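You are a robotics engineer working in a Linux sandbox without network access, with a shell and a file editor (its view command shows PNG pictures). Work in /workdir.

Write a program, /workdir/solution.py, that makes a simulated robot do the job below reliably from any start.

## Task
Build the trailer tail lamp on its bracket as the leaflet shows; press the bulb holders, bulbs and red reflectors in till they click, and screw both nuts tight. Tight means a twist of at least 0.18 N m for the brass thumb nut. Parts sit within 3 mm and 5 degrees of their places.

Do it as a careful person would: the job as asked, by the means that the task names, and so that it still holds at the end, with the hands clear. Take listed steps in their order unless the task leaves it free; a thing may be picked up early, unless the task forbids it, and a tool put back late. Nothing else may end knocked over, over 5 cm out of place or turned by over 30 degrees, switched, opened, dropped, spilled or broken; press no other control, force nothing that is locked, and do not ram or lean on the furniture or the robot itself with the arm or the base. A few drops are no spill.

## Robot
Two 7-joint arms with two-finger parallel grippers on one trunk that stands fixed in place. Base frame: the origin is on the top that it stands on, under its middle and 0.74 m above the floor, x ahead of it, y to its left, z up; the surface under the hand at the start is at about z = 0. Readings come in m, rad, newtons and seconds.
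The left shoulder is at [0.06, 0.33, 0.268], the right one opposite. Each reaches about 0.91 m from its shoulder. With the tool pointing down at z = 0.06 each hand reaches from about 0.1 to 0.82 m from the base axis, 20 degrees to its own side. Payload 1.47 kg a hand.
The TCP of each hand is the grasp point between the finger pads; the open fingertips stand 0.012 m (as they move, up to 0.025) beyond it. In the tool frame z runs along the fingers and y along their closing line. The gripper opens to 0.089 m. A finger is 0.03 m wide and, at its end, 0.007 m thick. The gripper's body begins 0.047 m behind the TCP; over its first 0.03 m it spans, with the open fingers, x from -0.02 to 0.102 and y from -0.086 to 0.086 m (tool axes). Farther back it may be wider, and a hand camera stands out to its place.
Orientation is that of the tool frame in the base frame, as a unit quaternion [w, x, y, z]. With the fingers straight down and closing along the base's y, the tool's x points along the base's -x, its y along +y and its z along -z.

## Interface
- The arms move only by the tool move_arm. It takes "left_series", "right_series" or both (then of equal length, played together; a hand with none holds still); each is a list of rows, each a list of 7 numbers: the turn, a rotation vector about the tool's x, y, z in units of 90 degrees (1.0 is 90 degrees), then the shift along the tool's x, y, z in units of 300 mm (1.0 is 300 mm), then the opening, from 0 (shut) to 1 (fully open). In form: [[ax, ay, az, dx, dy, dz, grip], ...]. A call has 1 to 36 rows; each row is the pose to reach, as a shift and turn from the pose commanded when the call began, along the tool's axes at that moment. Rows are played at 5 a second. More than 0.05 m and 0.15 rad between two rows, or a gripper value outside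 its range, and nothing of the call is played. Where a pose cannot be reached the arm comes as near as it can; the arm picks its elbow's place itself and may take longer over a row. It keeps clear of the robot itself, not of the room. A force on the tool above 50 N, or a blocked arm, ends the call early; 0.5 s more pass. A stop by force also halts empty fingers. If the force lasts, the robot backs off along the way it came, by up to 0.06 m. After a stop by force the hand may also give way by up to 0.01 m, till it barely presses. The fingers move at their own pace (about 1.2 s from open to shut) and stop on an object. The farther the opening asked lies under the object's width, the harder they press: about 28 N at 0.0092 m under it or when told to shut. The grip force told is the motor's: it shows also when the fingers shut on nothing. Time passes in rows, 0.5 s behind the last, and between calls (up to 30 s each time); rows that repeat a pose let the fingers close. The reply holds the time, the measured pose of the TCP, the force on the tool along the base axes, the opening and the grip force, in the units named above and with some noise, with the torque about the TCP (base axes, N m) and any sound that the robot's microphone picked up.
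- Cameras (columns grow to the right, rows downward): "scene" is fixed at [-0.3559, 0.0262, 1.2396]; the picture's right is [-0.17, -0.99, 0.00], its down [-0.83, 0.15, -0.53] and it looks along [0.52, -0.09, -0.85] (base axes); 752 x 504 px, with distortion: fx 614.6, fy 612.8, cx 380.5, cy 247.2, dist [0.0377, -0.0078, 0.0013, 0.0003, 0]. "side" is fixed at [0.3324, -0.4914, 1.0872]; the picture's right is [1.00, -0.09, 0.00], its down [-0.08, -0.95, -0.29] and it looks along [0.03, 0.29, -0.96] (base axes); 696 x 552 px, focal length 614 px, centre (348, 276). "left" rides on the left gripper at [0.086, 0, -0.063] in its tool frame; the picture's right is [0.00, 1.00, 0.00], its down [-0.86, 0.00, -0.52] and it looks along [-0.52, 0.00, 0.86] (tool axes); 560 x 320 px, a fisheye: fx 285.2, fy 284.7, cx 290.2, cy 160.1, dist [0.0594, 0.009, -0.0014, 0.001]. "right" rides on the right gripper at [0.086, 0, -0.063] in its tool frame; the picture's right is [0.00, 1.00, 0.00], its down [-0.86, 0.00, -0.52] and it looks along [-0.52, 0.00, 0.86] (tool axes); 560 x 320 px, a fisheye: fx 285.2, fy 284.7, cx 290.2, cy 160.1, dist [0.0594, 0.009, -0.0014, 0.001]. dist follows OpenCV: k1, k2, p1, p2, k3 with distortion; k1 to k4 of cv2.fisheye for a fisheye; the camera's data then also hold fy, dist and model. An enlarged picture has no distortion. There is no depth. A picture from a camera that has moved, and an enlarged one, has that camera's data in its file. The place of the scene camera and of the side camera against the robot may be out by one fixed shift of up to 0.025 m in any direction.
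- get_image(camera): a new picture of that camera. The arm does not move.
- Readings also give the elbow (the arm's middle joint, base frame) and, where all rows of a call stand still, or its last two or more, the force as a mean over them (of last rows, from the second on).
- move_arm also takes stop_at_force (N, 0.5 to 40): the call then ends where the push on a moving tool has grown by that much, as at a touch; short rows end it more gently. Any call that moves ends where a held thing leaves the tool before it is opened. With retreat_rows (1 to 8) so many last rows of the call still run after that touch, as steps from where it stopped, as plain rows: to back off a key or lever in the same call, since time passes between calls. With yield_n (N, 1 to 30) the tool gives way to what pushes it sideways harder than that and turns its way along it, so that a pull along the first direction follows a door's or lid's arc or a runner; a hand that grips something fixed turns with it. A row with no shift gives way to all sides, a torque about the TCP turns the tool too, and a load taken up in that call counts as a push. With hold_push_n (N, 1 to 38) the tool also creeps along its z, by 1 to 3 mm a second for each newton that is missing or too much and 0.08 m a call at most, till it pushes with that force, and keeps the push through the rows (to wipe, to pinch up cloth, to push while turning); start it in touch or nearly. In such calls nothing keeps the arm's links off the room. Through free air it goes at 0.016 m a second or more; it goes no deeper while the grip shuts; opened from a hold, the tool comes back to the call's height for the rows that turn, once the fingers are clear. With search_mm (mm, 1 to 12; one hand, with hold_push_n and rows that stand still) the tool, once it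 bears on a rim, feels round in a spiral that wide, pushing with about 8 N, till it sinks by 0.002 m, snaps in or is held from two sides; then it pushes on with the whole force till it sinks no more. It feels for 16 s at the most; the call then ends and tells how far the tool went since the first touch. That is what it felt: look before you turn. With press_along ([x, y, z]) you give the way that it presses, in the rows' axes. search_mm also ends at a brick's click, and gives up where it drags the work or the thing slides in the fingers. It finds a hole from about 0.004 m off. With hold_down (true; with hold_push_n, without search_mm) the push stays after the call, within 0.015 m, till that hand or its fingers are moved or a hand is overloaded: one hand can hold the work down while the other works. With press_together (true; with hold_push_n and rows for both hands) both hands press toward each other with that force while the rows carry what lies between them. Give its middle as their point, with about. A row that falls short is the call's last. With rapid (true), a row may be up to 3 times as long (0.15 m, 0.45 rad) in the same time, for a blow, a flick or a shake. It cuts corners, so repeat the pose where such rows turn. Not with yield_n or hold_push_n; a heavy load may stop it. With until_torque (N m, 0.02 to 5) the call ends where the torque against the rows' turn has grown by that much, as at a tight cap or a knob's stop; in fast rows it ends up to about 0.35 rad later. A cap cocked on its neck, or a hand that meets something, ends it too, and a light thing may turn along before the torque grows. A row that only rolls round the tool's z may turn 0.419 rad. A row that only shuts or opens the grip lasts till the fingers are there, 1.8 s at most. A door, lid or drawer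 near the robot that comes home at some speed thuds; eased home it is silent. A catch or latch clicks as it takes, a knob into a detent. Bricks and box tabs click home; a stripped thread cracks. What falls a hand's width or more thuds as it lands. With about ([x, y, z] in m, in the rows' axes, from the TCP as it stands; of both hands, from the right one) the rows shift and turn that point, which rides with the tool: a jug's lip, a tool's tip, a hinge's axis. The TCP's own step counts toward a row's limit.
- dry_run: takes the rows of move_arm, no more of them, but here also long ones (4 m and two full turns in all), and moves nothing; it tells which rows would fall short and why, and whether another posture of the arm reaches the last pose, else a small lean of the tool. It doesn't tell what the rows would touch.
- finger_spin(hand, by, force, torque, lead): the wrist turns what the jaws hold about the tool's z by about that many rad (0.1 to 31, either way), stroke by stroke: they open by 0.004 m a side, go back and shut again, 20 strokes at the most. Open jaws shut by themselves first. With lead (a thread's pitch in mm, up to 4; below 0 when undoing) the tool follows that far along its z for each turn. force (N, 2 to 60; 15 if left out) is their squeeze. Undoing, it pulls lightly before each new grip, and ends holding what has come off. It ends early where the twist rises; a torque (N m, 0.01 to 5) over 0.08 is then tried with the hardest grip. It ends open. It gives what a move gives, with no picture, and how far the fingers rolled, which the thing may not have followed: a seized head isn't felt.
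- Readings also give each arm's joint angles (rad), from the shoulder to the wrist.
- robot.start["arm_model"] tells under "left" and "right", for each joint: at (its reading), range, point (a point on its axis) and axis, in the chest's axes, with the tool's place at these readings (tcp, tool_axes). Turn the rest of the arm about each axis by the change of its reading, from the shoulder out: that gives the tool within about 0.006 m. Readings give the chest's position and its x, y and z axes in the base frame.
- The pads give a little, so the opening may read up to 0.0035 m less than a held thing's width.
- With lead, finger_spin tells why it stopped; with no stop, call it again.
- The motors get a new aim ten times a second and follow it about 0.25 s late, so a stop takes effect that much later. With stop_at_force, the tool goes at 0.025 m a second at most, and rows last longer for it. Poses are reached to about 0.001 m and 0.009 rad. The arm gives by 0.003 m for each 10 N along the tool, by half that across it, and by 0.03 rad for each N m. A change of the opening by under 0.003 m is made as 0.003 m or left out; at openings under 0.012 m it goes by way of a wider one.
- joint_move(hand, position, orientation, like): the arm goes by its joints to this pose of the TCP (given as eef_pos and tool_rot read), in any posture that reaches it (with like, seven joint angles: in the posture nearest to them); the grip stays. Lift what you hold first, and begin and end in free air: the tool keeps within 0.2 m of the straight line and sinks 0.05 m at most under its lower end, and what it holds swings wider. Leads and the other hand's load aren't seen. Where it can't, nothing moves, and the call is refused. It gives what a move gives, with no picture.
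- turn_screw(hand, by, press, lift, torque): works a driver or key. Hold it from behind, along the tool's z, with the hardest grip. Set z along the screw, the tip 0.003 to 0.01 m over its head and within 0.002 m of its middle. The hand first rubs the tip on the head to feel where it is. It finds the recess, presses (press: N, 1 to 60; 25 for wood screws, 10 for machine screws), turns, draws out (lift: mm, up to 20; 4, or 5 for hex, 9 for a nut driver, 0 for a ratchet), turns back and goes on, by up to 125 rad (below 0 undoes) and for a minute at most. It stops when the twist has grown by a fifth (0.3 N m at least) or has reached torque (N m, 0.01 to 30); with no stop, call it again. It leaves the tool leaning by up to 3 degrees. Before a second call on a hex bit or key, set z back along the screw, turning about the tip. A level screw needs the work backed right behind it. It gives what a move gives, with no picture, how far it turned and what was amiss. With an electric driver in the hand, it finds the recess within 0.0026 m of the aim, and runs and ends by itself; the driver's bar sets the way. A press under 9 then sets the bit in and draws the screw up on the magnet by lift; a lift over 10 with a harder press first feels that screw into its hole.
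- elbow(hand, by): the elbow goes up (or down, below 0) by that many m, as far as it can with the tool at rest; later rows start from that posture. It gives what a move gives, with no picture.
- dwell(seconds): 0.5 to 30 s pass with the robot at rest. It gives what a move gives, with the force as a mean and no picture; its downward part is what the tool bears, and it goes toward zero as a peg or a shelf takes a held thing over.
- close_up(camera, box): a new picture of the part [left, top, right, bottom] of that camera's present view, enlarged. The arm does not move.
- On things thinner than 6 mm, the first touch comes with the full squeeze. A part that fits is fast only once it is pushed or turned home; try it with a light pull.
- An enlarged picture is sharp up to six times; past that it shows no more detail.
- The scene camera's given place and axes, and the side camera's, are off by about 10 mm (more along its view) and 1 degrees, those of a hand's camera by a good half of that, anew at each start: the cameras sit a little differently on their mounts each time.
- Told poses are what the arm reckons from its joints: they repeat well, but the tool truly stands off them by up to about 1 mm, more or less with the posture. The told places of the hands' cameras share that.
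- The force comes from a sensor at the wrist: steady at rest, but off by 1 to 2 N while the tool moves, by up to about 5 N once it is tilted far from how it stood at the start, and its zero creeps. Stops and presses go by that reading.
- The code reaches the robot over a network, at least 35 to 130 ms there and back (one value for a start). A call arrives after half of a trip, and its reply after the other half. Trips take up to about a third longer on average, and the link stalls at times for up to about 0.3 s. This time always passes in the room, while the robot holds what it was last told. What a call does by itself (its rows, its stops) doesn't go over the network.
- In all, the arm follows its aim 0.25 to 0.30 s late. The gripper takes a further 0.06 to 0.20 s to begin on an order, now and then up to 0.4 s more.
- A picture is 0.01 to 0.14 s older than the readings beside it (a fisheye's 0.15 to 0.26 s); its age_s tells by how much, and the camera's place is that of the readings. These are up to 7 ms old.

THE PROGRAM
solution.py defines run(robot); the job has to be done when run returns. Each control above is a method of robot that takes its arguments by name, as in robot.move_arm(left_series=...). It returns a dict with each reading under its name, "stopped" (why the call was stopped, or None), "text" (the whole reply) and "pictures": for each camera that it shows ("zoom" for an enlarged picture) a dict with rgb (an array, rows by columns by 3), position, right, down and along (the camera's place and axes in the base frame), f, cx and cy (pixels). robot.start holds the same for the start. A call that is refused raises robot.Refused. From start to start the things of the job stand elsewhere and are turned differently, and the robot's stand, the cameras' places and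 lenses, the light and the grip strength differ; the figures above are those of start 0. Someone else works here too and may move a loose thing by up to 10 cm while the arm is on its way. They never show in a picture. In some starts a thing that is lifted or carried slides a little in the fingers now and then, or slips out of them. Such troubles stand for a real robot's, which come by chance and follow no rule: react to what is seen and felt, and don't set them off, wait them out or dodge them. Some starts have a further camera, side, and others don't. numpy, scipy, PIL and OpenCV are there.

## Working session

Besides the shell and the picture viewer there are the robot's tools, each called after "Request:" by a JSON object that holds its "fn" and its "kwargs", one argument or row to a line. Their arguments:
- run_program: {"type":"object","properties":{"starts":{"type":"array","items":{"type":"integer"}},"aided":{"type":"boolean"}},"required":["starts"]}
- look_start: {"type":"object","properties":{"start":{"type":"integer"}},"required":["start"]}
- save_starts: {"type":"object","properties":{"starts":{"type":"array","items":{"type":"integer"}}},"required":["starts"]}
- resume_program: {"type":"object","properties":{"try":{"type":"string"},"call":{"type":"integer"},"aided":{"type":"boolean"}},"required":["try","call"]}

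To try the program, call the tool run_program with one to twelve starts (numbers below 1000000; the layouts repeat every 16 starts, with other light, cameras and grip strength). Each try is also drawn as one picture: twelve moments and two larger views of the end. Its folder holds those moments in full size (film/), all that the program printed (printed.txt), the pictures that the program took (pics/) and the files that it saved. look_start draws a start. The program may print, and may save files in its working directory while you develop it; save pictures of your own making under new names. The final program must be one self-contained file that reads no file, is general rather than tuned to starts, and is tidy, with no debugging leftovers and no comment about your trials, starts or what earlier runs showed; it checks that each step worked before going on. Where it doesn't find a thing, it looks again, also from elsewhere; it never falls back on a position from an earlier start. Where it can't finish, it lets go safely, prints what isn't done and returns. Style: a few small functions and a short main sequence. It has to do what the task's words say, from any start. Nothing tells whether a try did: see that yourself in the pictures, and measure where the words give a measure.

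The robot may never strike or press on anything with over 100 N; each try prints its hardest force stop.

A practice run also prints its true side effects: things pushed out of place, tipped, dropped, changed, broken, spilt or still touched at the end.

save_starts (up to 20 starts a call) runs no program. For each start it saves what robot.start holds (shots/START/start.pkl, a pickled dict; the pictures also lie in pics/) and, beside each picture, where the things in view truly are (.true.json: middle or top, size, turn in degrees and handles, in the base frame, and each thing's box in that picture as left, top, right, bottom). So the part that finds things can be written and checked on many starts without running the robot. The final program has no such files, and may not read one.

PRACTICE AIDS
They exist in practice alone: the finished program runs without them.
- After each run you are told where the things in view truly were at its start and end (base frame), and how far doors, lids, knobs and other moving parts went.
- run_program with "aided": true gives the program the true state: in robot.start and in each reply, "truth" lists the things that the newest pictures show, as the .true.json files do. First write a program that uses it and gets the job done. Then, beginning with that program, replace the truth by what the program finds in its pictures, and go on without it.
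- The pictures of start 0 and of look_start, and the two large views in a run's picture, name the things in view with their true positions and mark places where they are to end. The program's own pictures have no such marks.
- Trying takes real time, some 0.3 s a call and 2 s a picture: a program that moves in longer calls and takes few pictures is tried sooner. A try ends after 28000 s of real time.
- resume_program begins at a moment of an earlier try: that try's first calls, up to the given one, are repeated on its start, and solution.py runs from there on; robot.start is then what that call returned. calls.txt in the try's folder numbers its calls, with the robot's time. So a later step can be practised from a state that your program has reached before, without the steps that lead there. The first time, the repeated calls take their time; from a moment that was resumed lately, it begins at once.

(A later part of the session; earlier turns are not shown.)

```bash
cd /workdir; cat src/10_geometry.py src/20_robot.py src/30_motion.py
```

```text
import itertools
from contextlib import suppress
from dataclasses import dataclass, field
from functools import cached_property, lru_cache

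import cv2
import numpy as np
from scipy.optimize import least_squares
from scipy.sparse.csgraph import dijkstra
from scipy.spatial.transform import Rotation

UP = np.array([0.0, 0.0, 1.0])
FULL_OPEN = 0.089


class Trouble(Exception):
    """A step did not work out."""


class OutOfReach(Trouble):
    """An arm stopped short of where it was sent."""


class Stuck(Exception):
    """The job cannot go on."""


# ---------------------------------------------------------------- geometry

def unit(v):
    return v / (np.linalg.norm(v, axis=-1, keepdims=True) + 1e-12)


def turn(vector):
    return Rotation.from_rotvec(vector).as_matrix()


def turn_vector(matrix):
    return Rotation.from_matrix(matrix).as_rotvec()


def heading(v):
    return np.arctan2(v[1], v[0])


def level(yaw):
    return np.stack([np.cos(yaw), np.sin(yaw), 0.0 * yaw], -1)


def around(count):
    return np.arange(count) * 2 * np.pi / count


def grid(xs, ys, step, z=0.0):
    x, y = np.meshgrid(np.arange(xs[0], xs[1] + 1e-9, step), np.arange(ys[0], ys[1] + 1e-9, step))
    return np.c_[x.ravel(), y.ravel(), np.full(x.size, z)]


@dataclass
class Pose:
    """A frame: its origin p and its axes as the columns of R."""
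    p: np.ndarray
    R: np.ndarray = field(default_factory=lambda: np.eye(3))

    def __matmul__(self, other):
        if isinstance(other, Pose):
            return Pose(self @ other.p, self.R @ other.R)
        return np.asarray(other) @ self.R.T + self.p

    def inverse(self):
        return Pose(-self.p @ self.R, self.R.T)

    def shifted(self, by):
        return Pose(self.p + by, self.R)

    def nudged(self, change):
        """Shifted by change[:3] and turned about its origin by change[3:], both in the parent's axes."""
        return Pose(self.p + change[:3], turn(change[3:]) @ self.R)

    def spun(self, angle):
        """Turned about its own z."""
        return Pose(self.p, self.R @ turn(UP * angle))

    @property
    def yaw(self):
        return heading(self.R[:, 0])

    @property
    def tilt(self):
        return np.arccos(np.clip(self.R[2, 2], -1.0, 1.0))


def lies(pose):
    return abs(pose.R[2, 2]) < 0.8


def upright(p, yaw=0.0):
    return Pose(np.array(p, float), turn(UP * yaw))


def downward(p, yaw, lean=0.0):
    """Tool pose with its camera toward yaw; a lean above 0 points the fingers that way too."""
    return Pose(np.array(p, float), turn(UP * yaw) @ np.diag([1.0, -1.0, -1.0]) @ turn([0.0, lean, 0.0]))


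@dataclass
class Block:
    """An obstacle: a box of given half sizes, grown sideways by a radius."""
    pose: Pose
    half: tuple
    radius: float = 0.0

    def distance(self, points):
        d = np.abs((points - self.pose.p) @ self.pose.R) - self.half
        flat = np.maximum(d[..., :2], 0.0)
        side = np.hypot(flat[..., 0], flat[..., 1]) + np.minimum(d[..., :2].max(-1), 0.0) - self.radius
        return np.hypot(np.maximum(side, 0.0), np.maximum(d[..., 2], 0.0)) + np.minimum(np.maximum(side, d[..., 2]), 0.0)

    @property
    def top(self):
        return self.pose.p[2] + self.half[2]

    def under(self, points):
        """For which points the block is level and lies straight below or above."""
        return (self.distance(points * [1, 1, 0] + UP * self.pose.p[2]) < 0) & (abs(self.pose.R[2, 2]) > 0.998)

    @cached_property
    def faces(self):
        """Outward normals of planes that enclose the block, and how far they lie from its middle."""
        normals = np.r_[level(around(24 if self.radius else 4)), [UP, -UP]]
        return normals @ self.pose.R.T, np.abs(normals) @ self.half + 0.99 * self.radius * (normals[:, 2] == 0)

    def hides(self, eye, points, margin=0.0):
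        """Which points lie behind the block, grown by a margin, as seen from the eye."""
        normals, limits = self.faces
        rate = normals @ (points - eye).T + 1e-12
        reach = (limits + margin - normals @ (eye - self.pose.p))[:, None] / rate
        return np.where(rate < 0, reach, 0.0).max(0) < np.where(rate > 0, reach, 1.0).min(0, initial=1.0)


def block(frame, xs, ys, zs, radius=0.0):
    span = np.array([xs, ys, zs], float)
    return Block(frame @ Pose(span.mean(1)), np.ptp(span, axis=1) / 2, radius)


def post(p, radius, height):
    return block(upright(p), (0, 0), (0, 0), (0, height), radius)


def gap(balls, blocks):
    """Least distance from each set of balls (..., n, [x y z r]) to the blocks, 0.1 m at most."""
    least = np.full(balls.shape[:-2], 0.1)
    for b in blocks:
        near = np.abs(balls[..., :3] - b.pose.p).max(-1) - balls[..., 3] < np.linalg.norm(b.half) + b.radius + 0.1
        if near.any():
            d = np.full(near.shape, 0.1)
            d[near] = b.distance(balls[near][:, :3]) - balls[near][:, 3]
            least = np.minimum(least, d.min(-1))
    return least


def ball_gap(balls, others):
    """Least distance from each set of balls to another set (one for all, or one each)."""
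    d = np.linalg.norm(balls[..., :, None, :3] - others[..., None, :, :3], axis=-1)
    return (d - balls[..., :, None, 3] - others[..., None, :, 3]).min((-1, -2))


def ball_row(a, b, radius, count):
    return [[*p, radius] for p in np.linspace(a, b, count)]


def balls_hide(balls, eye, points):
    """Which points lie behind any of the balls, as seen from the eye."""
    centres, hidden = balls[:, :3] - eye, []
    ranges = np.linalg.norm(centres, axis=1)
    for sight in np.array_split(points - eye, 1 + len(points) // 4000):
        behind = np.linalg.norm(sight, axis=1, keepdims=True) > ranges - balls[:, 3]
        hidden.append(((unit(sight) @ centres.T > np.sqrt(np.maximum(ranges ** 2 - balls[:, 3] ** 2, 0.0))) & behind).any(1))
    return np.concatenate(hidden)


# ---------------------------------------------------------------- the robot's shape and kinematics

def tip_reach(opening):
    """How far the fingertips stand beyond the TCP."""
    return np.sqrt(0.055 ** 2 - (0.0355 - (FULL_OPEN - opening) / 2) ** 2) - 0.030


def hand_balls(opening):
    """The gripper, its camera and the wrist as balls in the tool frame."""
    tip, half, k = tip_reach(opening), opening / 2, opening / FULL_OPEN
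    balls = [[0.088, 0, -0.075, 0.022], [0.055, 0, -0.11, 0.014], [-0.04, 0, -0.1, 0.024]]
    balls += ball_row([0, -0.028, -0.07], [0, 0.028, -0.07], 0.026, 3)
    balls += ball_row([0, -0.02, -0.11], [0, 0.02, -0.11], 0.034, 2)
    balls += ball_row([0, 0, -0.15], [0, 0, -0.255], 0.046, 4)
    for s in (-1, 1):
        balls += ball_row([s * 0.017, -0.038, -0.056], [s * 0.017, 0.038, -0.056], 0.011, 6)
        balls += ball_row([-0.0115, s * (half + 0.0035), tip - 0.0035], [0.0115, s * (half + 0.0035), tip - 0.0035], 0.0038, 5)
        for back in (0.016, 0.028, 0.04):
            balls += ball_row([-0.009, s * (half + 0.0065), tip - back], [0.009, s * (half + 0.0065), tip - back], 0.0072, 3)
        balls += ball_row([0, s * (half + 0.011), tip - 0.046], [0, s * (0.048 + 0.03 * k), -0.036 - 0.031 * k], 0.011, 3)
    return np.array(balls)


def robot_blocks():
    """The parts of the robot that stand still: the mast and the feet of the arms."""
    origin = upright([0, 0, 0])
    blocks = [post([0, 0, 0], 0.05, 0.085), block(origin, (-0.115, 0.075), (-0.035, 0.035), (0.085, 0.11)),
              block(Pose(np.array([0, 0, 0.11]), turn([0, -0.272, 0])), (0, 0), (0, 0), (0, 0.65), 0.035),
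              block(origin, (-0.2, -0.06), (-0.09, 0.09), (0.74, 0.92))]
    for y in (-0.33, 0.33):
        blocks += [post([0.06, y, 0], 0.064, 0.012), post([0.06, y, 0], 0.047, 0.2),
                   block(upright([0.06, y, 0]), (-0.085, 0), (-0.025, 0.025), (0.015, 0.055))]
    return blocks


FOOT_GUARDS = np.array([[x, y, z, radius] for y in (-0.33, 0.33)  # balls that the robot keeps its hands out of
                        for x, z, radius in ((0.078, 0.053, 0.066), (0.076, 0.073, 0.067), (0.058, 0.17, 0.07), (0.03, 0.05, 0.07))])


def outward(point):
    """The level direction away from an arm's foot that is close by; else nothing."""
    away = min((point - FOOT_GUARDS[:, :3]) * [1, 1, 0], key=np.linalg.norm)
    return unit(away) * (np.linalg.norm(away) < 0.11)


def raised(pose, height):
    """A pose lifted by a height: straight up, or slanting away from an arm's foot."""
    return pose.shifted(height * (UP + 0.25 * outward(pose.p)))


class Chain:
    """Kinematics of one arm, for many postures at once."""

    def __init__(self, model, chest):
        self.at, (self.low, self.high) = np.array(model["at"]), np.array(model["range"]).T
        self.points, self.axes = np.array(model["point"]) + chest, unit(np.array(model["axis"]))
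        self.tool = Pose(np.array(model["tcp"]) + chest, Rotation.from_matrix(np.array(model["tool_axes"]).T).as_matrix())
        self.shoulder, self.sense = self.points[0], np.sign(self.axes[0, 2])
        shoulder, _, upper, elbow, wrist = self.points[:5]
        fore = wrist + self.axes[4] * ((elbow - wrist) @ self.axes[4])
        self.links = [(0, ball_row(shoulder - 0.03 * self.axes[1], shoulder + 0.03 * self.axes[1], 0.062, 2)),
                      (1, ball_row(shoulder * 0.7 + upper * 0.3, upper * 0.8 + shoulder * 0.2, 0.062, 3)),
                      (2, [[*elbow, 0.08]]),
                      (3, ball_row(fore * 0.8 + wrist * 0.2, fore * 0.2 + wrist * 0.8, 0.056, 4)),
                      (4, [[*wrist, 0.058]])]

    def motions(self, q):
        """How each link has moved from the model's posture: turns (n, 7, 3, 3) and shifts (n, 7, 3)."""
        R, t, turns, shifts = np.eye(3), np.zeros(3), [], []
        for point, axis, angle in zip(self.points, self.axes, (q - self.at).T):
            step = turn(angle[:, None] * axis)
            t = t + (R @ (point - step @ point)[..., None])[..., 0]
            R = R @ step
            turns.append(R)
            shifts.append(t)
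        return np.stack(turns, 1), np.stack(shifts, 1)

    def poses(self, q):
        turns, shifts = self.motions(q)
        return [Pose(t, R) @ self.tool for R, t in zip(turns[:, 6], shifts[:, 6])]

    def balls(self, q, carried):
        """The arm's balls, followed by those given in the tool frame, for each posture."""
        R, t = self.motions(q)
        groups = self.links + [(6, np.c_[self.tool @ carried[:, :3], carried[:, 3]])]
        link = np.concatenate([[k] * len(b) for k, b in groups])
        rest = np.concatenate([b for _, b in groups])
        centres = np.einsum("nkij,kj->nki", R[:, link], rest[:, :3]) + t[:, link]
        return np.concatenate([centres, np.broadcast_to(rest[:, 3:], centres.shape[:2] + (1,))], -1)

    def solve(self, poses, q, keep_swivel=False):
        """Postures for the tool poses, near the guesses q; and which of them are true."""
        p, R, q = np.array([a.p for a in poses]), np.array([a.R for a in poses]), np.array(q, float)
        for _ in range(30):
            turns, shifts = self.motions(q)
            tcp = turns[:, 6] @ self.tool.p + shifts[:, 6]
            miss = np.c_[p - tcp, 0.3 * turn_vector(R @ (turns[:, 6] @ self.tool.R).transpose(0, 2, 1))]
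            axes = np.einsum("nkij,kj->nki", turns, self.axes)
            points = np.einsum("nkij,kj->nki", turns, self.points) + shifts
            J = np.concatenate([np.cross(axes, tcp[:, None] - points), 0.3 * axes], -1)
            J[:, 2] *= not keep_swivel
            step = (J @ np.linalg.solve(J.transpose(0, 2, 1) @ J + 1e-4 * np.eye(6), miss[..., None]))[..., 0]
            if np.abs(step).max() < 1e-5:
                break
            q += step / np.maximum(1.0, np.abs(step).max(1, keepdims=True) / 0.5)
            q[:, ::2] = (q[:, ::2] + np.pi) % (2 * np.pi) - np.pi
            q[:, 1::2] = np.clip(q[:, 1::2], self.low[1::2] + 0.06, self.high[1::2] - 0.06)
        return q, (np.linalg.norm(miss, axis=1) < 5e-4) & (np.abs(q[:, ::2]) < self.high[::2] - [0.06, 0.06, 0.06, 0.12]).all(1)

    def guesses(self, pose, swivels):
        """Rough elbow-up postures for a tool pose; close to the arm's foot, also with the wrist turned over."""
        wrist = pose.p - 0.2 * pose.R[:, 2] - self.shoulder
        base, roll = self.sense * heading(wrist), self.sense * (heading(wrist) - pose.yaw)
        found = [[base - 0.7 * s, -0.1, s, 2.0, 0.0, 1.1, roll] for s in swivels]
        if np.hypot(*wrist[:2]) < 0.23:
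            found += [[base - 1.25 * s, -0.1, 1.25 * s, 2.75, np.pi, -0.6, roll + np.pi] for s in swivels if s]
        return found


# ---------------------------------------------------------------- moving the arms

JOINT_WEIGHTS = np.array([1.0, 1.0, 1.0, 1.0, 0.7, 0.7, 0.35])
MOST_FOLDED = 2.92  # with its elbow bent further, an arm swings it about
ON_THE_WAY = np.array([0.015, 0.004, 0.05])  # room kept from things, from the robot and from the table


class Cell:
    """The robot, its newest readings and what is known to stand around it."""

    def __init__(self, robot):
        self.robot, self.reading, self.random = robot, robot.start, np.random.default_rng(0)
        self.own, self.keep_out, self.lamp, self.parts, self.hunches, self.clicks = robot_blocks(), {}, None, [], [], 0
        self.arms = [Arm(self, "left"), Arm(self, "right")]

    def call(self, control, **arguments):
        reply = getattr(self.robot, control)(**arguments)
        if "left_eef_pos" in reply:
            self.reading = reply
        self.clicks += any(line.startswith("heard") and ("snap" in line or "click" in line) for line in reply["text"].splitlines())
        return reply

    def blocks(self, but=()):
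        """The blocks of all things whose places are known."""
        return [b for part in self.parts if part.pose and part not in but for b in part.kind.shape.blocks(part.pose)]


class Arm:
    """One arm. Once it has a rest posture, it waits there whenever the other arm works."""

    def __init__(self, cell, name):
        self.cell, self.name, start = cell, name, cell.robot.start
        self.chain = Chain(start["arm_model"][name], np.array(start["chest position"]))
        self.camera_error, self.asked, self.aim = Pose(np.zeros(3)), FULL_OPEN, self.pose
        self.plan = self.load = self.in_hand = self.hover = self.rest = None
        self.resting, self.shunned = False, np.full((1, 7), 9.0)

    def read(self, what):
        return np.array(self.cell.reading[f"{self.name}_{what}"])

    @property
    def other(self):
        return self.cell.arms[self.name == "left"]

    @property
    def pose(self):
        return Pose(self.read("eef_pos"), Rotation.from_quat(np.roll(self.read("tool_rot"), -1)).as_matrix())

    @property
    def opening(self):
        return float(np.clip(self.read("gripper_width"), 0.0, FULL_OPEN))

    @property
    def joints(self):
        return self.read("joint angles")

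    @property
    def force(self):
        return self.read("mean force" if f"{self.name}_mean force" in self.cell.reading else "contact_force")

    def carried(self):
        """The balls of the hand and of what it holds, in the tool frame."""
        hand = hand_balls(self.opening)
        return hand if self.load is None else np.r_[hand, self.load.kind.shape.balls(self.in_hand)]

    def clearance(self, q, carried, but=()):
        """For each posture, the room that is left to the things around, to the robot itself and to the table."""
        balls = self.chain.balls(q, carried)
        waiting = self.other.joints if self.other.rest is None else self.other.rest
        other = self.other.chain.balls(waiting[None], hand_balls(FULL_OPEN))[0]
        big, own = balls[0, :, 3] > 0.02, balls[0, :, 3] > 0.003
        guards = np.r_[FOOT_GUARDS, [[*self.other.chain.shoulder, 0.141]]]
        robot = [gap(balls[:, 2:], self.cell.own), ball_gap(balls[:, 5:][:, own[5:]], guards),
                 ball_gap(balls[:, big], other[other[:, 3] > 0.02]) - 0.051, ball_gap(balls[:, 10:][:, big[10:]], balls[:, :4]) - 0.005]
        things = gap(balls, [*self.cell.blocks(but), *self.cell.keep_out.values()])
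        return np.c_[things, np.min(robot, 0), (balls[..., 2] - balls[..., 3]).min(1)]

    def postures(self, poses, swivels=(0.0, 0.5, -0.5, 1.0, -1.0)):
        """The postures that reach the poses, and the number of the pose that each belongs to."""
        numbers, rough = zip(*[(k, q) for k, pose in enumerate(poses) for q in self.chain.guesses(pose, swivels)])
        q, true = self.chain.solve([poses[k] for k in numbers], rough, keep_swivel=True)
        true &= q[:, 3] < MOST_FOLDED
        return q[true], np.array(numbers)[true]

    def awkwardness(self, q):
        """A cost for postures that are twisted, folded, stretched, near a stop or like one that could not be reached."""
        to_stop = np.minimum(q - self.chain.low, self.chain.high - q).min(1)
        like_shunned = np.clip(1 - np.linalg.norm((q[:, None] - self.shunned) * JOINT_WEIGHTS, axis=2) / 0.8, 0, 1).sum(1)
        folded = np.maximum(0, q[:, 3] - 2.8) * np.maximum(0, q[:, 5] - 0.6)
        return (0.3 * np.abs(q[:, 2]) + 0.05 * q[:, 4] ** 2 + 15 * folded + np.maximum(0, 0.9 - q[:, 3])
                + 2 * np.maximum(0, 0.3 - to_stop) + 4 * like_shunned)

    def distance(self, q):
        return np.linalg.norm((q - self.joints) * JOINT_WEIGHTS, axis=1)

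    def waypoints(self, ends):
        """Clear postures to pass through between two ends: above and round them, between them and over the table."""
        random, foot = self.cell.random, self.chain.shoulder * [1, 1, 0]
        shifts = np.r_[np.outer([0.04, 0.08, 0.15, 0.25], UP), random.uniform([-0.1, -0.15, -0.03], [0.25, 0.15, 0.15], (40, 3))]
        near = [(pose.shifted(shift), q) for pose, q in zip(self.chain.poses(ends), ends) for shift in shifts]
        spots = [downward(foot + level(a) * r + UP * (0.11 + 0.4 * z ** 2), a + roll)
                 for a, r, z, roll in random.uniform([-2.6, 0.22, 0.0, -2.6], [2.6, 0.6, 1.0, 2.6], (80, 4))]
        between = ends[0] + np.outer(np.clip(random.uniform(-0.5, 1.5, 140), 0, 1), ends[1] - ends[0])
        q = np.r_[self.chain.solve(*zip(*near))[0], self.postures(spots, (0.0,))[0],
                  between + random.normal(0, 0.25, between.shape) + [0, -0.1, 0, 0, 0, 0.1, 0]]
        q = q[((q > self.chain.low + 0.05) & (q < self.chain.high - 0.05)).all(1)]
        return q[(self.clearance(q, self.carried()) > ON_THE_WAY + 0.005).all(1)]

    def route(self, goal):
        """Postures that lead to the goal with nothing in between, or None. A load is kept low."""
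        carried, nodes = self.carried(), np.array([self.joints, goal])
        ends = self.clearance(nodes, carried)

        @lru_cache(None)
        def free(a, b):
            steps = np.linspace(nodes[a], nodes[b], 3 + int(np.abs(nodes[a] - nodes[b]) @ JOINT_WEIGHTS / 0.06))
            need = np.min([ON_THE_WAY] + [np.minimum(0.8 * ends[k], ends[k]) - 0.002 for k in (a, b) if k < 2], 0)
            return (self.clearance(steps, carried) > need).all()

        if free(0, 1):
            return [goal]
        nodes = np.r_[nodes, self.waypoints(nodes)]
        height = np.array([pose.p[2] for pose in self.chain.poses(nodes)]) * (4.0 if self.load else 0.0)
        apart = np.linalg.norm((nodes[:, None] - nodes) * JOINT_WEIGHTS, axis=2)
        near = np.argsort(np.argsort(apart)) < np.where(np.arange(len(nodes)) < 2, 40, 16)[:, None]
        cost = (near | near.T) * (apart + 0.1) * (1 + height[:, None] + height)
        while True:
            before, way = dijkstra(cost, indices=0, return_predecessors=True)[1], [1]
            while way[0] > 0:
                way.insert(0, before[way[0]])
            if way[0] < 0:
                return None
            blocked = [(a, b) for a, b in zip(way, way[1:]) if not free(a, b)]
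            for a, b in blocked:
                cost[a, b] = cost[b, a] = 0.0
            if not blocked:
                legs = [0]
                while legs[-1] != 1:
                    legs.append(next(b for b in way[::-1] if free(legs[-1], b)))
                return list(nodes[legs[1:]])

    def jump(self, posture):
        """Go by the joints to a posture, if the tool runs nearly straight on the way and the robot agrees."""
        poses = self.chain.poses(np.linspace(self.joints, posture, 9))
        path, goal = np.array([pose.p for pose in poses]), poses[-1]
        if np.abs(path - np.linspace(path[0], path[-1], 9)).max() > 0.12 or path[:, 2].min() < path[[0, -1], 2].min() - 0.035:
            return False
        try:
            reply = self.cell.call("joint_move", hand=self.name, position=goal.p.tolist(), like=posture.tolist(),
                                   orientation=np.roll(Rotation.from_matrix(goal.R).as_quat(), 1).tolist())
        except self.cell.robot.Refused:
            return False
        if self.heed(reply, goal)["stopped"]:
            raise Trouble(f"the {self.name} arm was stopped on its way")
        return True

    def swing(self, goal):
        """Go straight by the joints to a posture, in shorter legs where need be; False where the arm went astray."""
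        start, done, share = self.joints, 0.0, 1.0
        self.resting, self.hover = False, None
        while done < 1:
            posture = start + (goal - start) * (done + share)
            if not self.jump(posture):
                if share * np.abs(goal - start).max() > 0.25:
                    share /= 2
                    continue
                self.move(self.chain.poses(posture[None])[0])
            if self.distance(posture[None])[0] > 0.7:
                if np.linalg.norm(self.chain.poses(goal[None])[0].p - self.pose.p) < 0.03 and np.abs(goal - posture)[6] < 0.8:
                    self.move(self.chain.poses(goal[None])[0])
                return False
            done += share
        return True

    def stands_for(self, posture):
        """Whether the arm is clear of everything and holds the tool just as that posture would."""
        miss = self.chain.poses(posture[None])[0].inverse() @ self.pose
        close = np.linalg.norm(np.r_[miss.p, 0.1 * turn_vector(miss.R)]) < 0.005
        return close and self.clearance(self.joints[None], self.carried())[0, 0] > ON_THE_WAY[0]

    def travel(self, goal, tries=3):
        """Go to a posture round whatever is in the way; False where there is no way."""
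        if self.other.rest is not None and not self.other.resting:
            self.other.park()
        for _ in range(tries):
            way = self.route(goal)
            with suppress(OutOfReach):
                if way and (all(self.swing(node) for node in way) or self.stands_for(goal)):
                    self.hover = self.aim
                    return True
        self.shun(goal)
        return False

    def shun(self, posture):
        self.shunned = np.r_[self.shunned, [posture]]

    def park(self):
        if not self.travel(self.rest, tries=5):
            raise Trouble(f"the {self.name} arm finds no way out of the other's way")
        self.resting = True

    def choose_rest(self):
        """Settle on a raised posture to wait in, turned away from the other arm as far as there is room."""
        outward = np.sign(self.chain.shoulder[1]) * self.chain.sense
        q = np.array([[outward * a, -0.5, 0.0, 1.3, 0.0, 1.7, 0.0] for a in np.arange(-0.5, 0.6, 0.1)])
        free = np.logical_and.accumulate(self.clearance(q, self.carried())[:, 0] > 0.04)
        self.rest = q[max(free.sum() - 1, 0)]
        self.park()

    def heed(self, reply, goal):
        """Keep track of where the arm was sent, and notice when its load is gone or it falls short."""
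        short = "out of reach" in reply["text"]
        self.aim = self.pose if reply["stopped"] or short or goal is None else goal
        if self.load and (self.opening < self.load.kind.grip.width / 2 or "left the tool" in (reply["stopped"] or "")):
            part, self.load = self.load, None
            part.last_seen = self.pose @ self.in_hand.p
            raise Trouble(f"the {part} slipped out of the fingers")
        if short and goal and np.linalg.norm(goal.p - self.pose.p) > 0.003:
            self.shun(self.joints)
            raise OutOfReach(f"the {self.name} arm cannot get there")
        return reply

    def rows(self, goal, step):
        shift, spin = (goal.p - self.aim.p) @ self.aim.R, turn_vector(self.aim.R.T @ goal.R)
        count = int(min(32, max(np.linalg.norm(shift) / step, np.linalg.norm(spin) / 0.12))) + 1
        return [[*(spin * k / (np.pi / 2)), *(shift * k / 0.3), self.asked / FULL_OPEN] for k in np.arange(1, count + 1) / count]

    def move(self, goal, step=0.03, linger=0, **options):
        """Go straight to a pose, in rows of about the given length."""
        rows = self.rows(goal, step)
        reply = self.cell.call("move_arm", **{self.name + "_series": np.array(rows + rows[-1:] * linger).tolist()}, **options)
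        return self.heed(reply, None if "hold_push_n" in options else goal)

    def correct(self, goal):
        """Take out what the arm misses a pose by."""
        for share in (0.9, 0.6):
            miss = np.r_[goal.p - self.pose.p, turn_vector(goal.R @ self.pose.R.T)]
            if np.linalg.norm(miss * [1, 1, 0.5, 0.05, 0.05, 0.1]) > 0.0005:
                self.move(self.aim.nudged(share * miss))

    def home_in(self, goal):
        self.move(goal, 0.012)
        self.correct(goal)

    def feel(self, by, force=3.5, step=0.002):
        """Move slowly by a shift; True where the tool touched something on the way."""
        return bool(self.move(self.aim.shifted(by), step, stop_at_force=force)["stopped"])

    def push(self, force, seconds, **options):
        """Press straight down with a force, for a while."""
        return self.move(self.aim, linger=int(5 * seconds), hold_push_n=force, press_along=(-UP @ self.aim.R).tolist(), **options)

    def set_fingers(self, opening):
        self.asked = float(np.clip(opening, 0.0, FULL_OPEN))
        return self.move(self.aim, linger=1)
```

```bash
cd /workdir; cat src/70_world.py src/89_main.py
```

```text
# ---------------------------------------------------------------- knowing where everything is

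SURE, HUNCH = 0.55, 0.3  # the likeness from which a thing counts as seen, or as worth a closer look
FURNITURE = [GASKET, COVER, RACK, TAPE, CAN]
SMALL_PARTS = [*HOLDERS, *BULBS, *LENSES, CUP, CUP, CUP, NUT, NUT, REFLECTOR, REFLECTOR]


@dataclass(eq=False)
class Part:
    """One thing on the bench. It has no pose while it is in a hand or not found."""
    kind: Kind
    pose: Pose = None
    last_seen: np.ndarray = None
    seat: Pose = None
    handled: bool = False
    fast: bool = False
    fitted: bool = False
    misses: list = field(default_factory=list)

    def __str__(self):
        return self.kind.name

    @property
    def middle(self):
        return self.pose @ self.kind.shape.middle

    def lose(self):
        self.last_seen, self.pose = self.middle if self.pose else self.last_seen, None

    def miss(self):
        """Note that it could not be taken where it seemed to be."""
        self.misses.append(self.middle)
        self.lose()

    def misses_at(self, point):
        return sum(np.linalg.norm(point - miss) < 0.02 for miss in self.misses)

    def stances(self):
        """The ways in which it may rest, each with the turns to try. Once handled, it may have fallen over."""
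        kind = self.kind
        if not self.handled:
            return [(kind.stance, kind.yaws)]
        if kind.flat:
            leaning = [] if kind.round else [(Pose(UP * 0.008, turn([0.25, 0, 0])), around(120))]
            return [(kind.stance, kind.yaws), (kind.resting(0), kind.yaws), *leaning]
        return [(kind.resting(0), (0,)), (kind.resting(np.pi), (0,))] + [(kind.resting(t), around(24)) for t in kind.tilts]

    def guesses(self, view, blocks, within):
        """Rough poses for it in a view. Once handled, it may be on top of something."""
        floors, count = ([b for b in blocks if not b.radius], 8) if self.handled else ([], 4)
        return [pose for stance, yaws in self.stances() for pose in guesses(view, self.kind.shape, stance, yaws, blocks, count, within, floors)]


def first(cell, kind):
    return next(part for part in cell.parts if part.kind is kind)


def bench(cell):
    return block(cell.lamp, (-0.66, 0.66), (-0.42, 0.42), (-1, 1))


def squared(kind, pose):
    """The pose with a slight tilt taken out; a round thing that lies is rolled till its y is level."""
    axis = pose.R[:, 2]
    if np.sin(pose.tilt) < 0.05:
        return Pose(pose.p, turn(np.cross(axis, UP * np.sign(axis[2]))) @ pose.R)
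    side = unit(np.cross(UP, axis))
    return Pose(pose.p, np.array([np.cross(side, axis), side, axis]).T) if kind.round and lies(pose) else pose


def ground_under(blocks, points):
    """The height of the highest of the blocks that lies under the points, or else of the bench."""
    return max([0.0, *[b.top for b in blocks if b.top < points[..., 2].min() + 0.003 and b.under(points).any()]])


def grounded(cell, part, pose):
    """The pose set right down on what is under the part, or on its stand, where it is nearly there."""
    low, stand = ((p @ part.kind.shape.skin)[:, 2].min() for p in (pose, part.kind.stance))
    ground = ground_under(cell.blocks([part]), pose @ part.kind.shape.middle)
    return next((pose.shifted(UP * (z - low)) for z in (max(stand, ground), ground) if abs(z - low) < 0.005), pose)


def examine(views, kind, pose, blocks, aside=0.01, height=0.001, tilt=0.005):
    """Fit a thing from a pose that may be off by so much. Gives how well the views show it there, and its pose."""
    shape, standing = kind.shape, np.sin(pose.tilt) < 0.05
    spread = [aside, aside, height, *[tilt if standing else 0.06] * 2, 1e-4 if standing and kind.round else 20 * aside]
    pose = fit(views, shape, pose, spread, shape.step * np.array([1.5, 1.2, 0.8, 0.5, 0.3, 0.2]), blocks)
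    each = [fit([view], shape, pose, [0.001] * 3 + [0.003] * 3, [0.001, 0.0005], blocks) for view in views] if views[1:] else [pose]
    scores, shares = np.array([likeness(view, shape, own, blocks) for view, own in zip(views, each)]).T
    weights = (shares / [np.linalg.norm(view.camera.p - pose.p) for view in views]) ** 2 + 1e-9
    return np.average(scores, weights=weights) * min(1.0, shares.max() / 0.6), squared(kind, pose)


def recognise(cell, views, kinds, within):
    """Give places to the missing things of some kinds, the clearest first; doubtful ones are kept as hunches."""
    blocks, found, checked = cell.blocks(), [], []
    missing = [part for part in cell.parts if part.kind in kinds and not part.pose and all(arm.load is not part for arm in cell.arms)]
    for view, part in itertools.product(views, {(part.kind, part.handled): part for part in missing}.values()):
        poses = filter(None, [*part.guesses(view, blocks, within), part.seat])
        found += [(*examine([view], part.kind, pose, blocks), part.kind, view) for pose in poses]
    for score, pose, kind, view in sorted(found, key=lambda f: -f[0]):
        if score > HUNCH and all(k is not kind or np.linalg.norm(p.p - pose.p) > 2 * kind.shape.step for _, p, k in checked):
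            near = [v for v in views if v is view or np.linalg.norm(v.camera.p - pose.p) < 0.55]
            checked.append((*examine(near, kind, pose, blocks), kind))
    for score, pose, kind in sorted(checked, key=lambda f: -f[0]):
        part, middle = next((part for part in missing if part.kind is kind and not part.pose), None), pose @ kind.shape.middle
        seated = part and part.seat and np.linalg.norm(pose.p - part.seat.p) < 0.006
        if seated or part and within.distance(middle) < 0 < gap(np.r_[middle, 0.001][None], cell.own + cell.blocks()):
            if score > SURE + 0.08 * bool(seated) + 0.1 * max(0, part.misses_at(middle) - 5):
                part.pose = pose
            elif score > HUNCH:
                cell.hunches.append((score, kind, middle))


def take_stock(cell, views):
    """Find what is missing in the views: large things first, as they hide the small ones."""
    recognise(cell, views, [LEAFLET], block(cell.lamp, (-0.4, 0.4), (0.1, 0.42), (0, 0.3)))
    recognise(cell, views, FURNITURE, bench(cell))
    rack, rest, gasket = (first(cell, kind) for kind in (RACK, REST, GASKET))
    if gasket.pose and not gasket.handled and not rest.pose:
        rest.pose = gasket.pose @ GASKET.stance.inverse()
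    views = [view for view in views if np.linalg.norm(view.camera.p - view.point) < 0.6]
    if rack.pose:
        recognise(cell, views, [WASHER], block(rack.pose, (-0.045, 0.045), (-0.02, 0.02), (0, 0.03)))
    recognise(cell, views, SMALL_PARTS + [part.kind for part in cell.parts if part.handled], bench(cell))
    if first(cell, LEAFLET).pose:
        cell.keep_out.pop("leaflet", None)
    if all(first(cell, kind).pose for kind in (TAPE, CAN)):
        cell.keep_out.pop("unseen", None)


def update(cell, view):
    """Forget the places of loose things that a view shows to be gone, and find what is missing in it."""
    for part in cell.parts:
        if part.pose and not part.fitted and (part.kind.grip or part.kind is REST):
            blocks = cell.blocks([part])
            if view.sees(part.pose @ part.kind.shape.skin, blocks).mean() > 0.8 and examine([view], part.kind, part.pose, blocks)[0] < HUNCH:
                part.lose()
                part.handled = True
    take_stock(cell, [view])


def places_to_look(cell, part):
    """Where to look for a part, from how far and how widely: at hunches, where it was last seen, and all over."""
    points = cell.lamp @ grid((-0.54, 0.54), (-0.3, 0.3), 0.18)
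    start = cell.lamp.p if part.last_seen is None else part.last_seen * [1, 1, 0]
    points = [start] * 2 + sorted(points[points[:, 0] > -0.2], key=lambda point: np.linalg.norm(point - start))
    size = np.ptp(part.kind.shape.skin, axis=0).max()
    for point in points * 2:
        for _ in range(3):
            hunches = [h for h in cell.hunches if h[1] is part.kind and gap(np.r_[h[2], 0][None], cell.blocks()) > 0]
            if hunches:
                place = max(hunches, key=lambda h: h[0])[2]
                yield place * [1, 1, 0], 0.22 + 0.6 * size, 0.25 + size
                cell.hunches = [h for h in cell.hunches if h[1] is not part.kind or np.linalg.norm(h[2] - place) > 0.03]
        yield point, 0.3 + 0.4 * size, 0.55


def look_for(cell, part):
    """Take new pictures, from changing sides, till a missing part shows."""
    for count, (point, distance, angle) in enumerate(places_to_look(cell, part)):
        if part.pose:
            return
        view = look_at(cell.arms, point, distance, angle, whim=min(2.0, 0.7 * count))
        if view:
            update(cell, view)
    if not part.pose:
        raise Stuck(f"the {part} is nowhere to be seen")


def bracket_in(view, yaws, within):
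    """How well a view shows the bracket and in what pose, with a camera that may sit askew on the hand."""
    shape, reaches = BRACKET.shape, np.array([8, 8, 5, 3, 2, 1, 0.6]) * MM
    poses = [fit([view], shape, guess, [0.02, 0.02, 0.01, 0.02, 0.02, 0.05], reaches) for guess in guesses(view, shape, BRACKET.stance, yaws, (), 3, within)]
    return max([(np.prod(likeness(view, shape, pose)), pose) for pose in poses], key=lambda f: f[0], default=(0.0, None))


def find_bracket(cell):
    """Look over the bench from high up, with either arm and in several directions, till the bracket shows."""
    cell.keep_out = {"unseen": block(upright([0, 0, 0]), (-2, 2), (-2, 2), (0, 0.27))}
    arms, views = sorted(cell.arms, key=lambda arm: abs(arm.pose.p[1])), []
    for arm in arms:
        arm.rest, arm.camera_error = None, Pose(np.zeros(3))
    for inward, lean in ((0.45, 0.6), (0.2, 0.75), (0.6, 0.35), (0.0, 0.5)):
        for arm in arms + arms[:1]:
            bearing = -inward * np.sign(arm.chain.shoulder[1])
            lookout = downward(arm.chain.shoulder * [1, 1, 0] + level(bearing) * 0.27 + UP * 0.44, bearing, lean)
            for posture in arm.postures([lookout], (0.0,))[0]:
                if np.linalg.norm(arm.pose.p - lookout.p) > 0.02:
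                    arm.travel(posture, tries=3)
        views += [View(arm, arm.pose @ CAMERA @ [0, -0.05, 1], 0.75) for arm in arms]
        score, pose = max((bracket_in(view, BRACKET.yaws, post([0, 0, -1], 0.9, 2)) for view in views[-2:]), key=lambda f: f[0])
        if score > SURE:
            return upright(pose.p * [1, 1, 0], pose.yaw), views
    raise Trouble("the bracket is nowhere to be seen")


def calibrate(arm, views, lamp):
    """Work out from pictures of the bracket how the camera sits on the hand; gives the bracket's pose, or None."""
    points, sightings = BRACKET.shape.skin, []
    for view in views:
        if view.arm is arm and view.sees(lamp @ points).mean() > 0.6:
            score, pose = bracket_in(view, lamp.yaw + np.array([-0.04, 0.0, 0.04]), post(lamp.p - UP, 0.09, 2))
            if score > 0.8 * SURE:
                shown = points[view.sees(pose @ points)]
                sightings.append((view, shown, view.pixels(pose @ shown)))

    def misses(x):
        arm.camera_error, pose = Pose(x[3:6], turn(x[6:])), upright([x[0], x[1], 0], x[2])
        return np.concatenate([x[3:] * 20] + [(view.pixels(pose @ shown) - seen).ravel() for view, shown, seen in sightings])

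    sides = np.array([unit(view.tool.R[:2, 0]) for view, _, _ in sightings])
    if len(sides) < 3 or (sides @ sides.T).min() > 0.3:
        return None
    x = least_squares(misses, np.r_[lamp.p[:2], lamp.yaw, np.zeros(6)], loss="soft_l1", x_scale=0.01).x
    return upright([x[0], x[1], 0], x[2]) if np.median(np.abs(misses(x))) < 1.5 else None


def look_round(arm, lamp, offset):
    """Pictures of the bracket from three sides."""
    sides = around(3)[:, None] + offset + [-0.6, -0.2, 0.2, 0.6]
    return list(filter(None, [look_at([arm], lamp @ [0, -0.02, 0], 0.3, 0.55, 0.45, yaws) for yaws in sides]))


def lookout_points(cell):
    """Points on the bench whose surroundings together cover it."""
    points = [[u, v if abs(u) > 0.3 else min(v, 0.1), 0] for u in (-0.45, -0.16, 0.16, 0.45) for v in (-0.32, -0.05, 0.22)]
    return [point for point in cell.lamp @ points if point[0] > -0.2]


def survey(cell):
    """Find the bracket, calibrate both cameras on it, and find everything else."""
    lamp, views = find_bracket(cell)
    cell.lamp = lamp
    cell.parts = [Part(BRACKET, lamp)] + [Part(kind) for kind in [LEAFLET, REST, *FURNITURE, *SMALL_PARTS, WASHER, WASHER]]
    cell.keep_out = {"wall": block(lamp, (-2, 2), (0.39, 1), (0, 2)), "unseen": block(lamp, (-2, 2), (-2, 2), (0, 0.13)),
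                     "leaflet": block(lamp, (-0.3, 0.3), (0.17, 0.4), (0, 0.29))}
    for arm in cell.arms:
        arm.choose_rest()
    found = []
    for arm in cell.arms:
        points = [point for point in lookout_points(cell) if (point[1] > 0) == (arm.name == "left")]
        views += look_round(arm, lamp, 0.0) + list(filter(None, [look_at([arm], point, 0.42, 0.55, 0.35) for point in points]))
        found.append(calibrate(arm, views, lamp) or calibrate(arm, views + look_round(arm, lamp, 1.0), lamp))
        if not found[-1]:
            raise Trouble(f"the {arm.name} camera does not agree with itself on the bracket")
    left, right = found
    cell.lamp = cell.parts[0].pose = upright((left.p + right.p) * [0.5, 0.5, 0], heading(left.R[:, 0] + right.R[:, 0]))
    take_stock(cell, views)
    for part in cell.parts:
        if part.kind is not REST:
            look_for(cell, part)


# ---------------------------------------------------------------- the job

class Step:
    """Where a part belongs on the bracket, how far above that it may first touch, and how far it goes in freely (mm)."""

    def __init__(self, kind, place, entry, play, finish=None, fingers=0):
        self.kind, self.place, self.finish = kind, np.array(place) * MM, finish
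        self.entry, self.play, self.fingers = entry * MM, play * MM, fingers * MM

    def seat(self, lamp):
        return lamp @ upright(self.place)

    def holds(self, lamp, part, tilt):
        """Whether the part is in this seat, and leans by no more than an angle."""
        pose = self.seat(lamp).inverse() @ part.pose
        return np.hypot(*pose.p[:2]) < 0.003 and -0.003 < pose.p[2] < self.play + 0.003 and pose.tilt < tilt


STEPS = [Step(GASKET, (0, 0, 14), 56, 5),
         *[Step(kind, (x, 0, 4.5), 14, 7, press_home, 12) for kind, x in zip(HOLDERS, SOCKETS)],
         *[Step(CUP, (x, 0, 18), 15, 3) for x in SOCKETS],
         *[Step(kind, (x, 0, 20.5), 24, 5, press_home) for kind, x in zip(BULBS, SOCKETS)],
         *[Step(kind, (x, 0, 37), 27, 3.5) for kind, x in zip(LENSES, SOCKETS)],
         Step(COVER, (0, 0, 18), 58, 3),
         *[Step(WASHER, (x, 0, 52), 18, 6) for x in STUDS],
         *[Step(NUT, (x, 0, 55), 15, 11, screw_tight) for x in STUDS],
         *[Step(REFLECTOR, (x, PEG_LINE, 4), 7, 4, press_home, 16) for x in STUDS]]


def move_on(cell, part, step, whim):
    """Pick a part up and bring it to its seat, or to a place from where that can be done."""
    if part.misses_at(part.middle) % 3 == 2:
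        return push_clear(cell, part)
    plan, fitting = plan_next(cell, part, step, whim)
    plan.arm.plan = plan
    if pick_up(cell, part, plan):
        part.seat, part.fast, clicks = step.seat(cell.lamp), False, cell.clicks
        go(plan.arm, plan.above_target)
        if fitting:
            insert(plan.arm, step, plan.target)
            part.fast = cell.clicks > clicks
            check_seat(plan.arm, part, step)
        else:
            set_down(plan.arm, plan.target)


def install(cell, step):
    """Get one part into its seat and fast there, however many moves and second tries that takes."""
    spare = [part for part in cell.parts if part.kind is step.kind and not part.fitted]
    part = min(spare, key=lambda part: np.linalg.norm(part.middle - step.seat(cell.lamp).p) if part.pose else np.inf)
    troubles = finishes = 0
    for _ in range(20):
        try:
            look_for(cell, part)
            loose = step.finish and not part.fast
            if not step.holds(cell.lamp, part, 0.16 if loose else 0.12) or loose and finishes == 3:
                finishes = 0
                move_on(cell, part, step, 0.3 * troubles)
            elif loose:
                check_seat(step.finish(cell, part, step), part, step)
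                finishes += 1
            else:
                part.pose, part.fitted = step.seat(cell.lamp), True
                return
        except (Trouble, cell.robot.Refused) as trouble:
            troubles += 1
            recover(cell, trouble)
    raise Stuck(f"the {part} could not be fitted")


def get_bearings(cell):
    for _ in range(3):
        try:
            return survey(cell)
        except (Trouble, cell.robot.Refused) as trouble:
            recover(cell, trouble)
    raise Stuck("the bench could not be surveyed")


def run(robot):
    cell, left = Cell(robot), list(STEPS)
    try:
        get_bearings(cell)
        while left:
            install(cell, left[0])
            left.pop(0)
        print("The lamp is built.")
    except (Stuck, Trouble, robot.Refused) as trouble:
        print(f"Stopped: {trouble}. Not fitted: {', '.join(step.kind.name for step in left)}.")
    for arm in cell.arms:
        if arm.rest is not None and not arm.resting:
            with suppress(Trouble, robot.Refused):
                arm.park()
```

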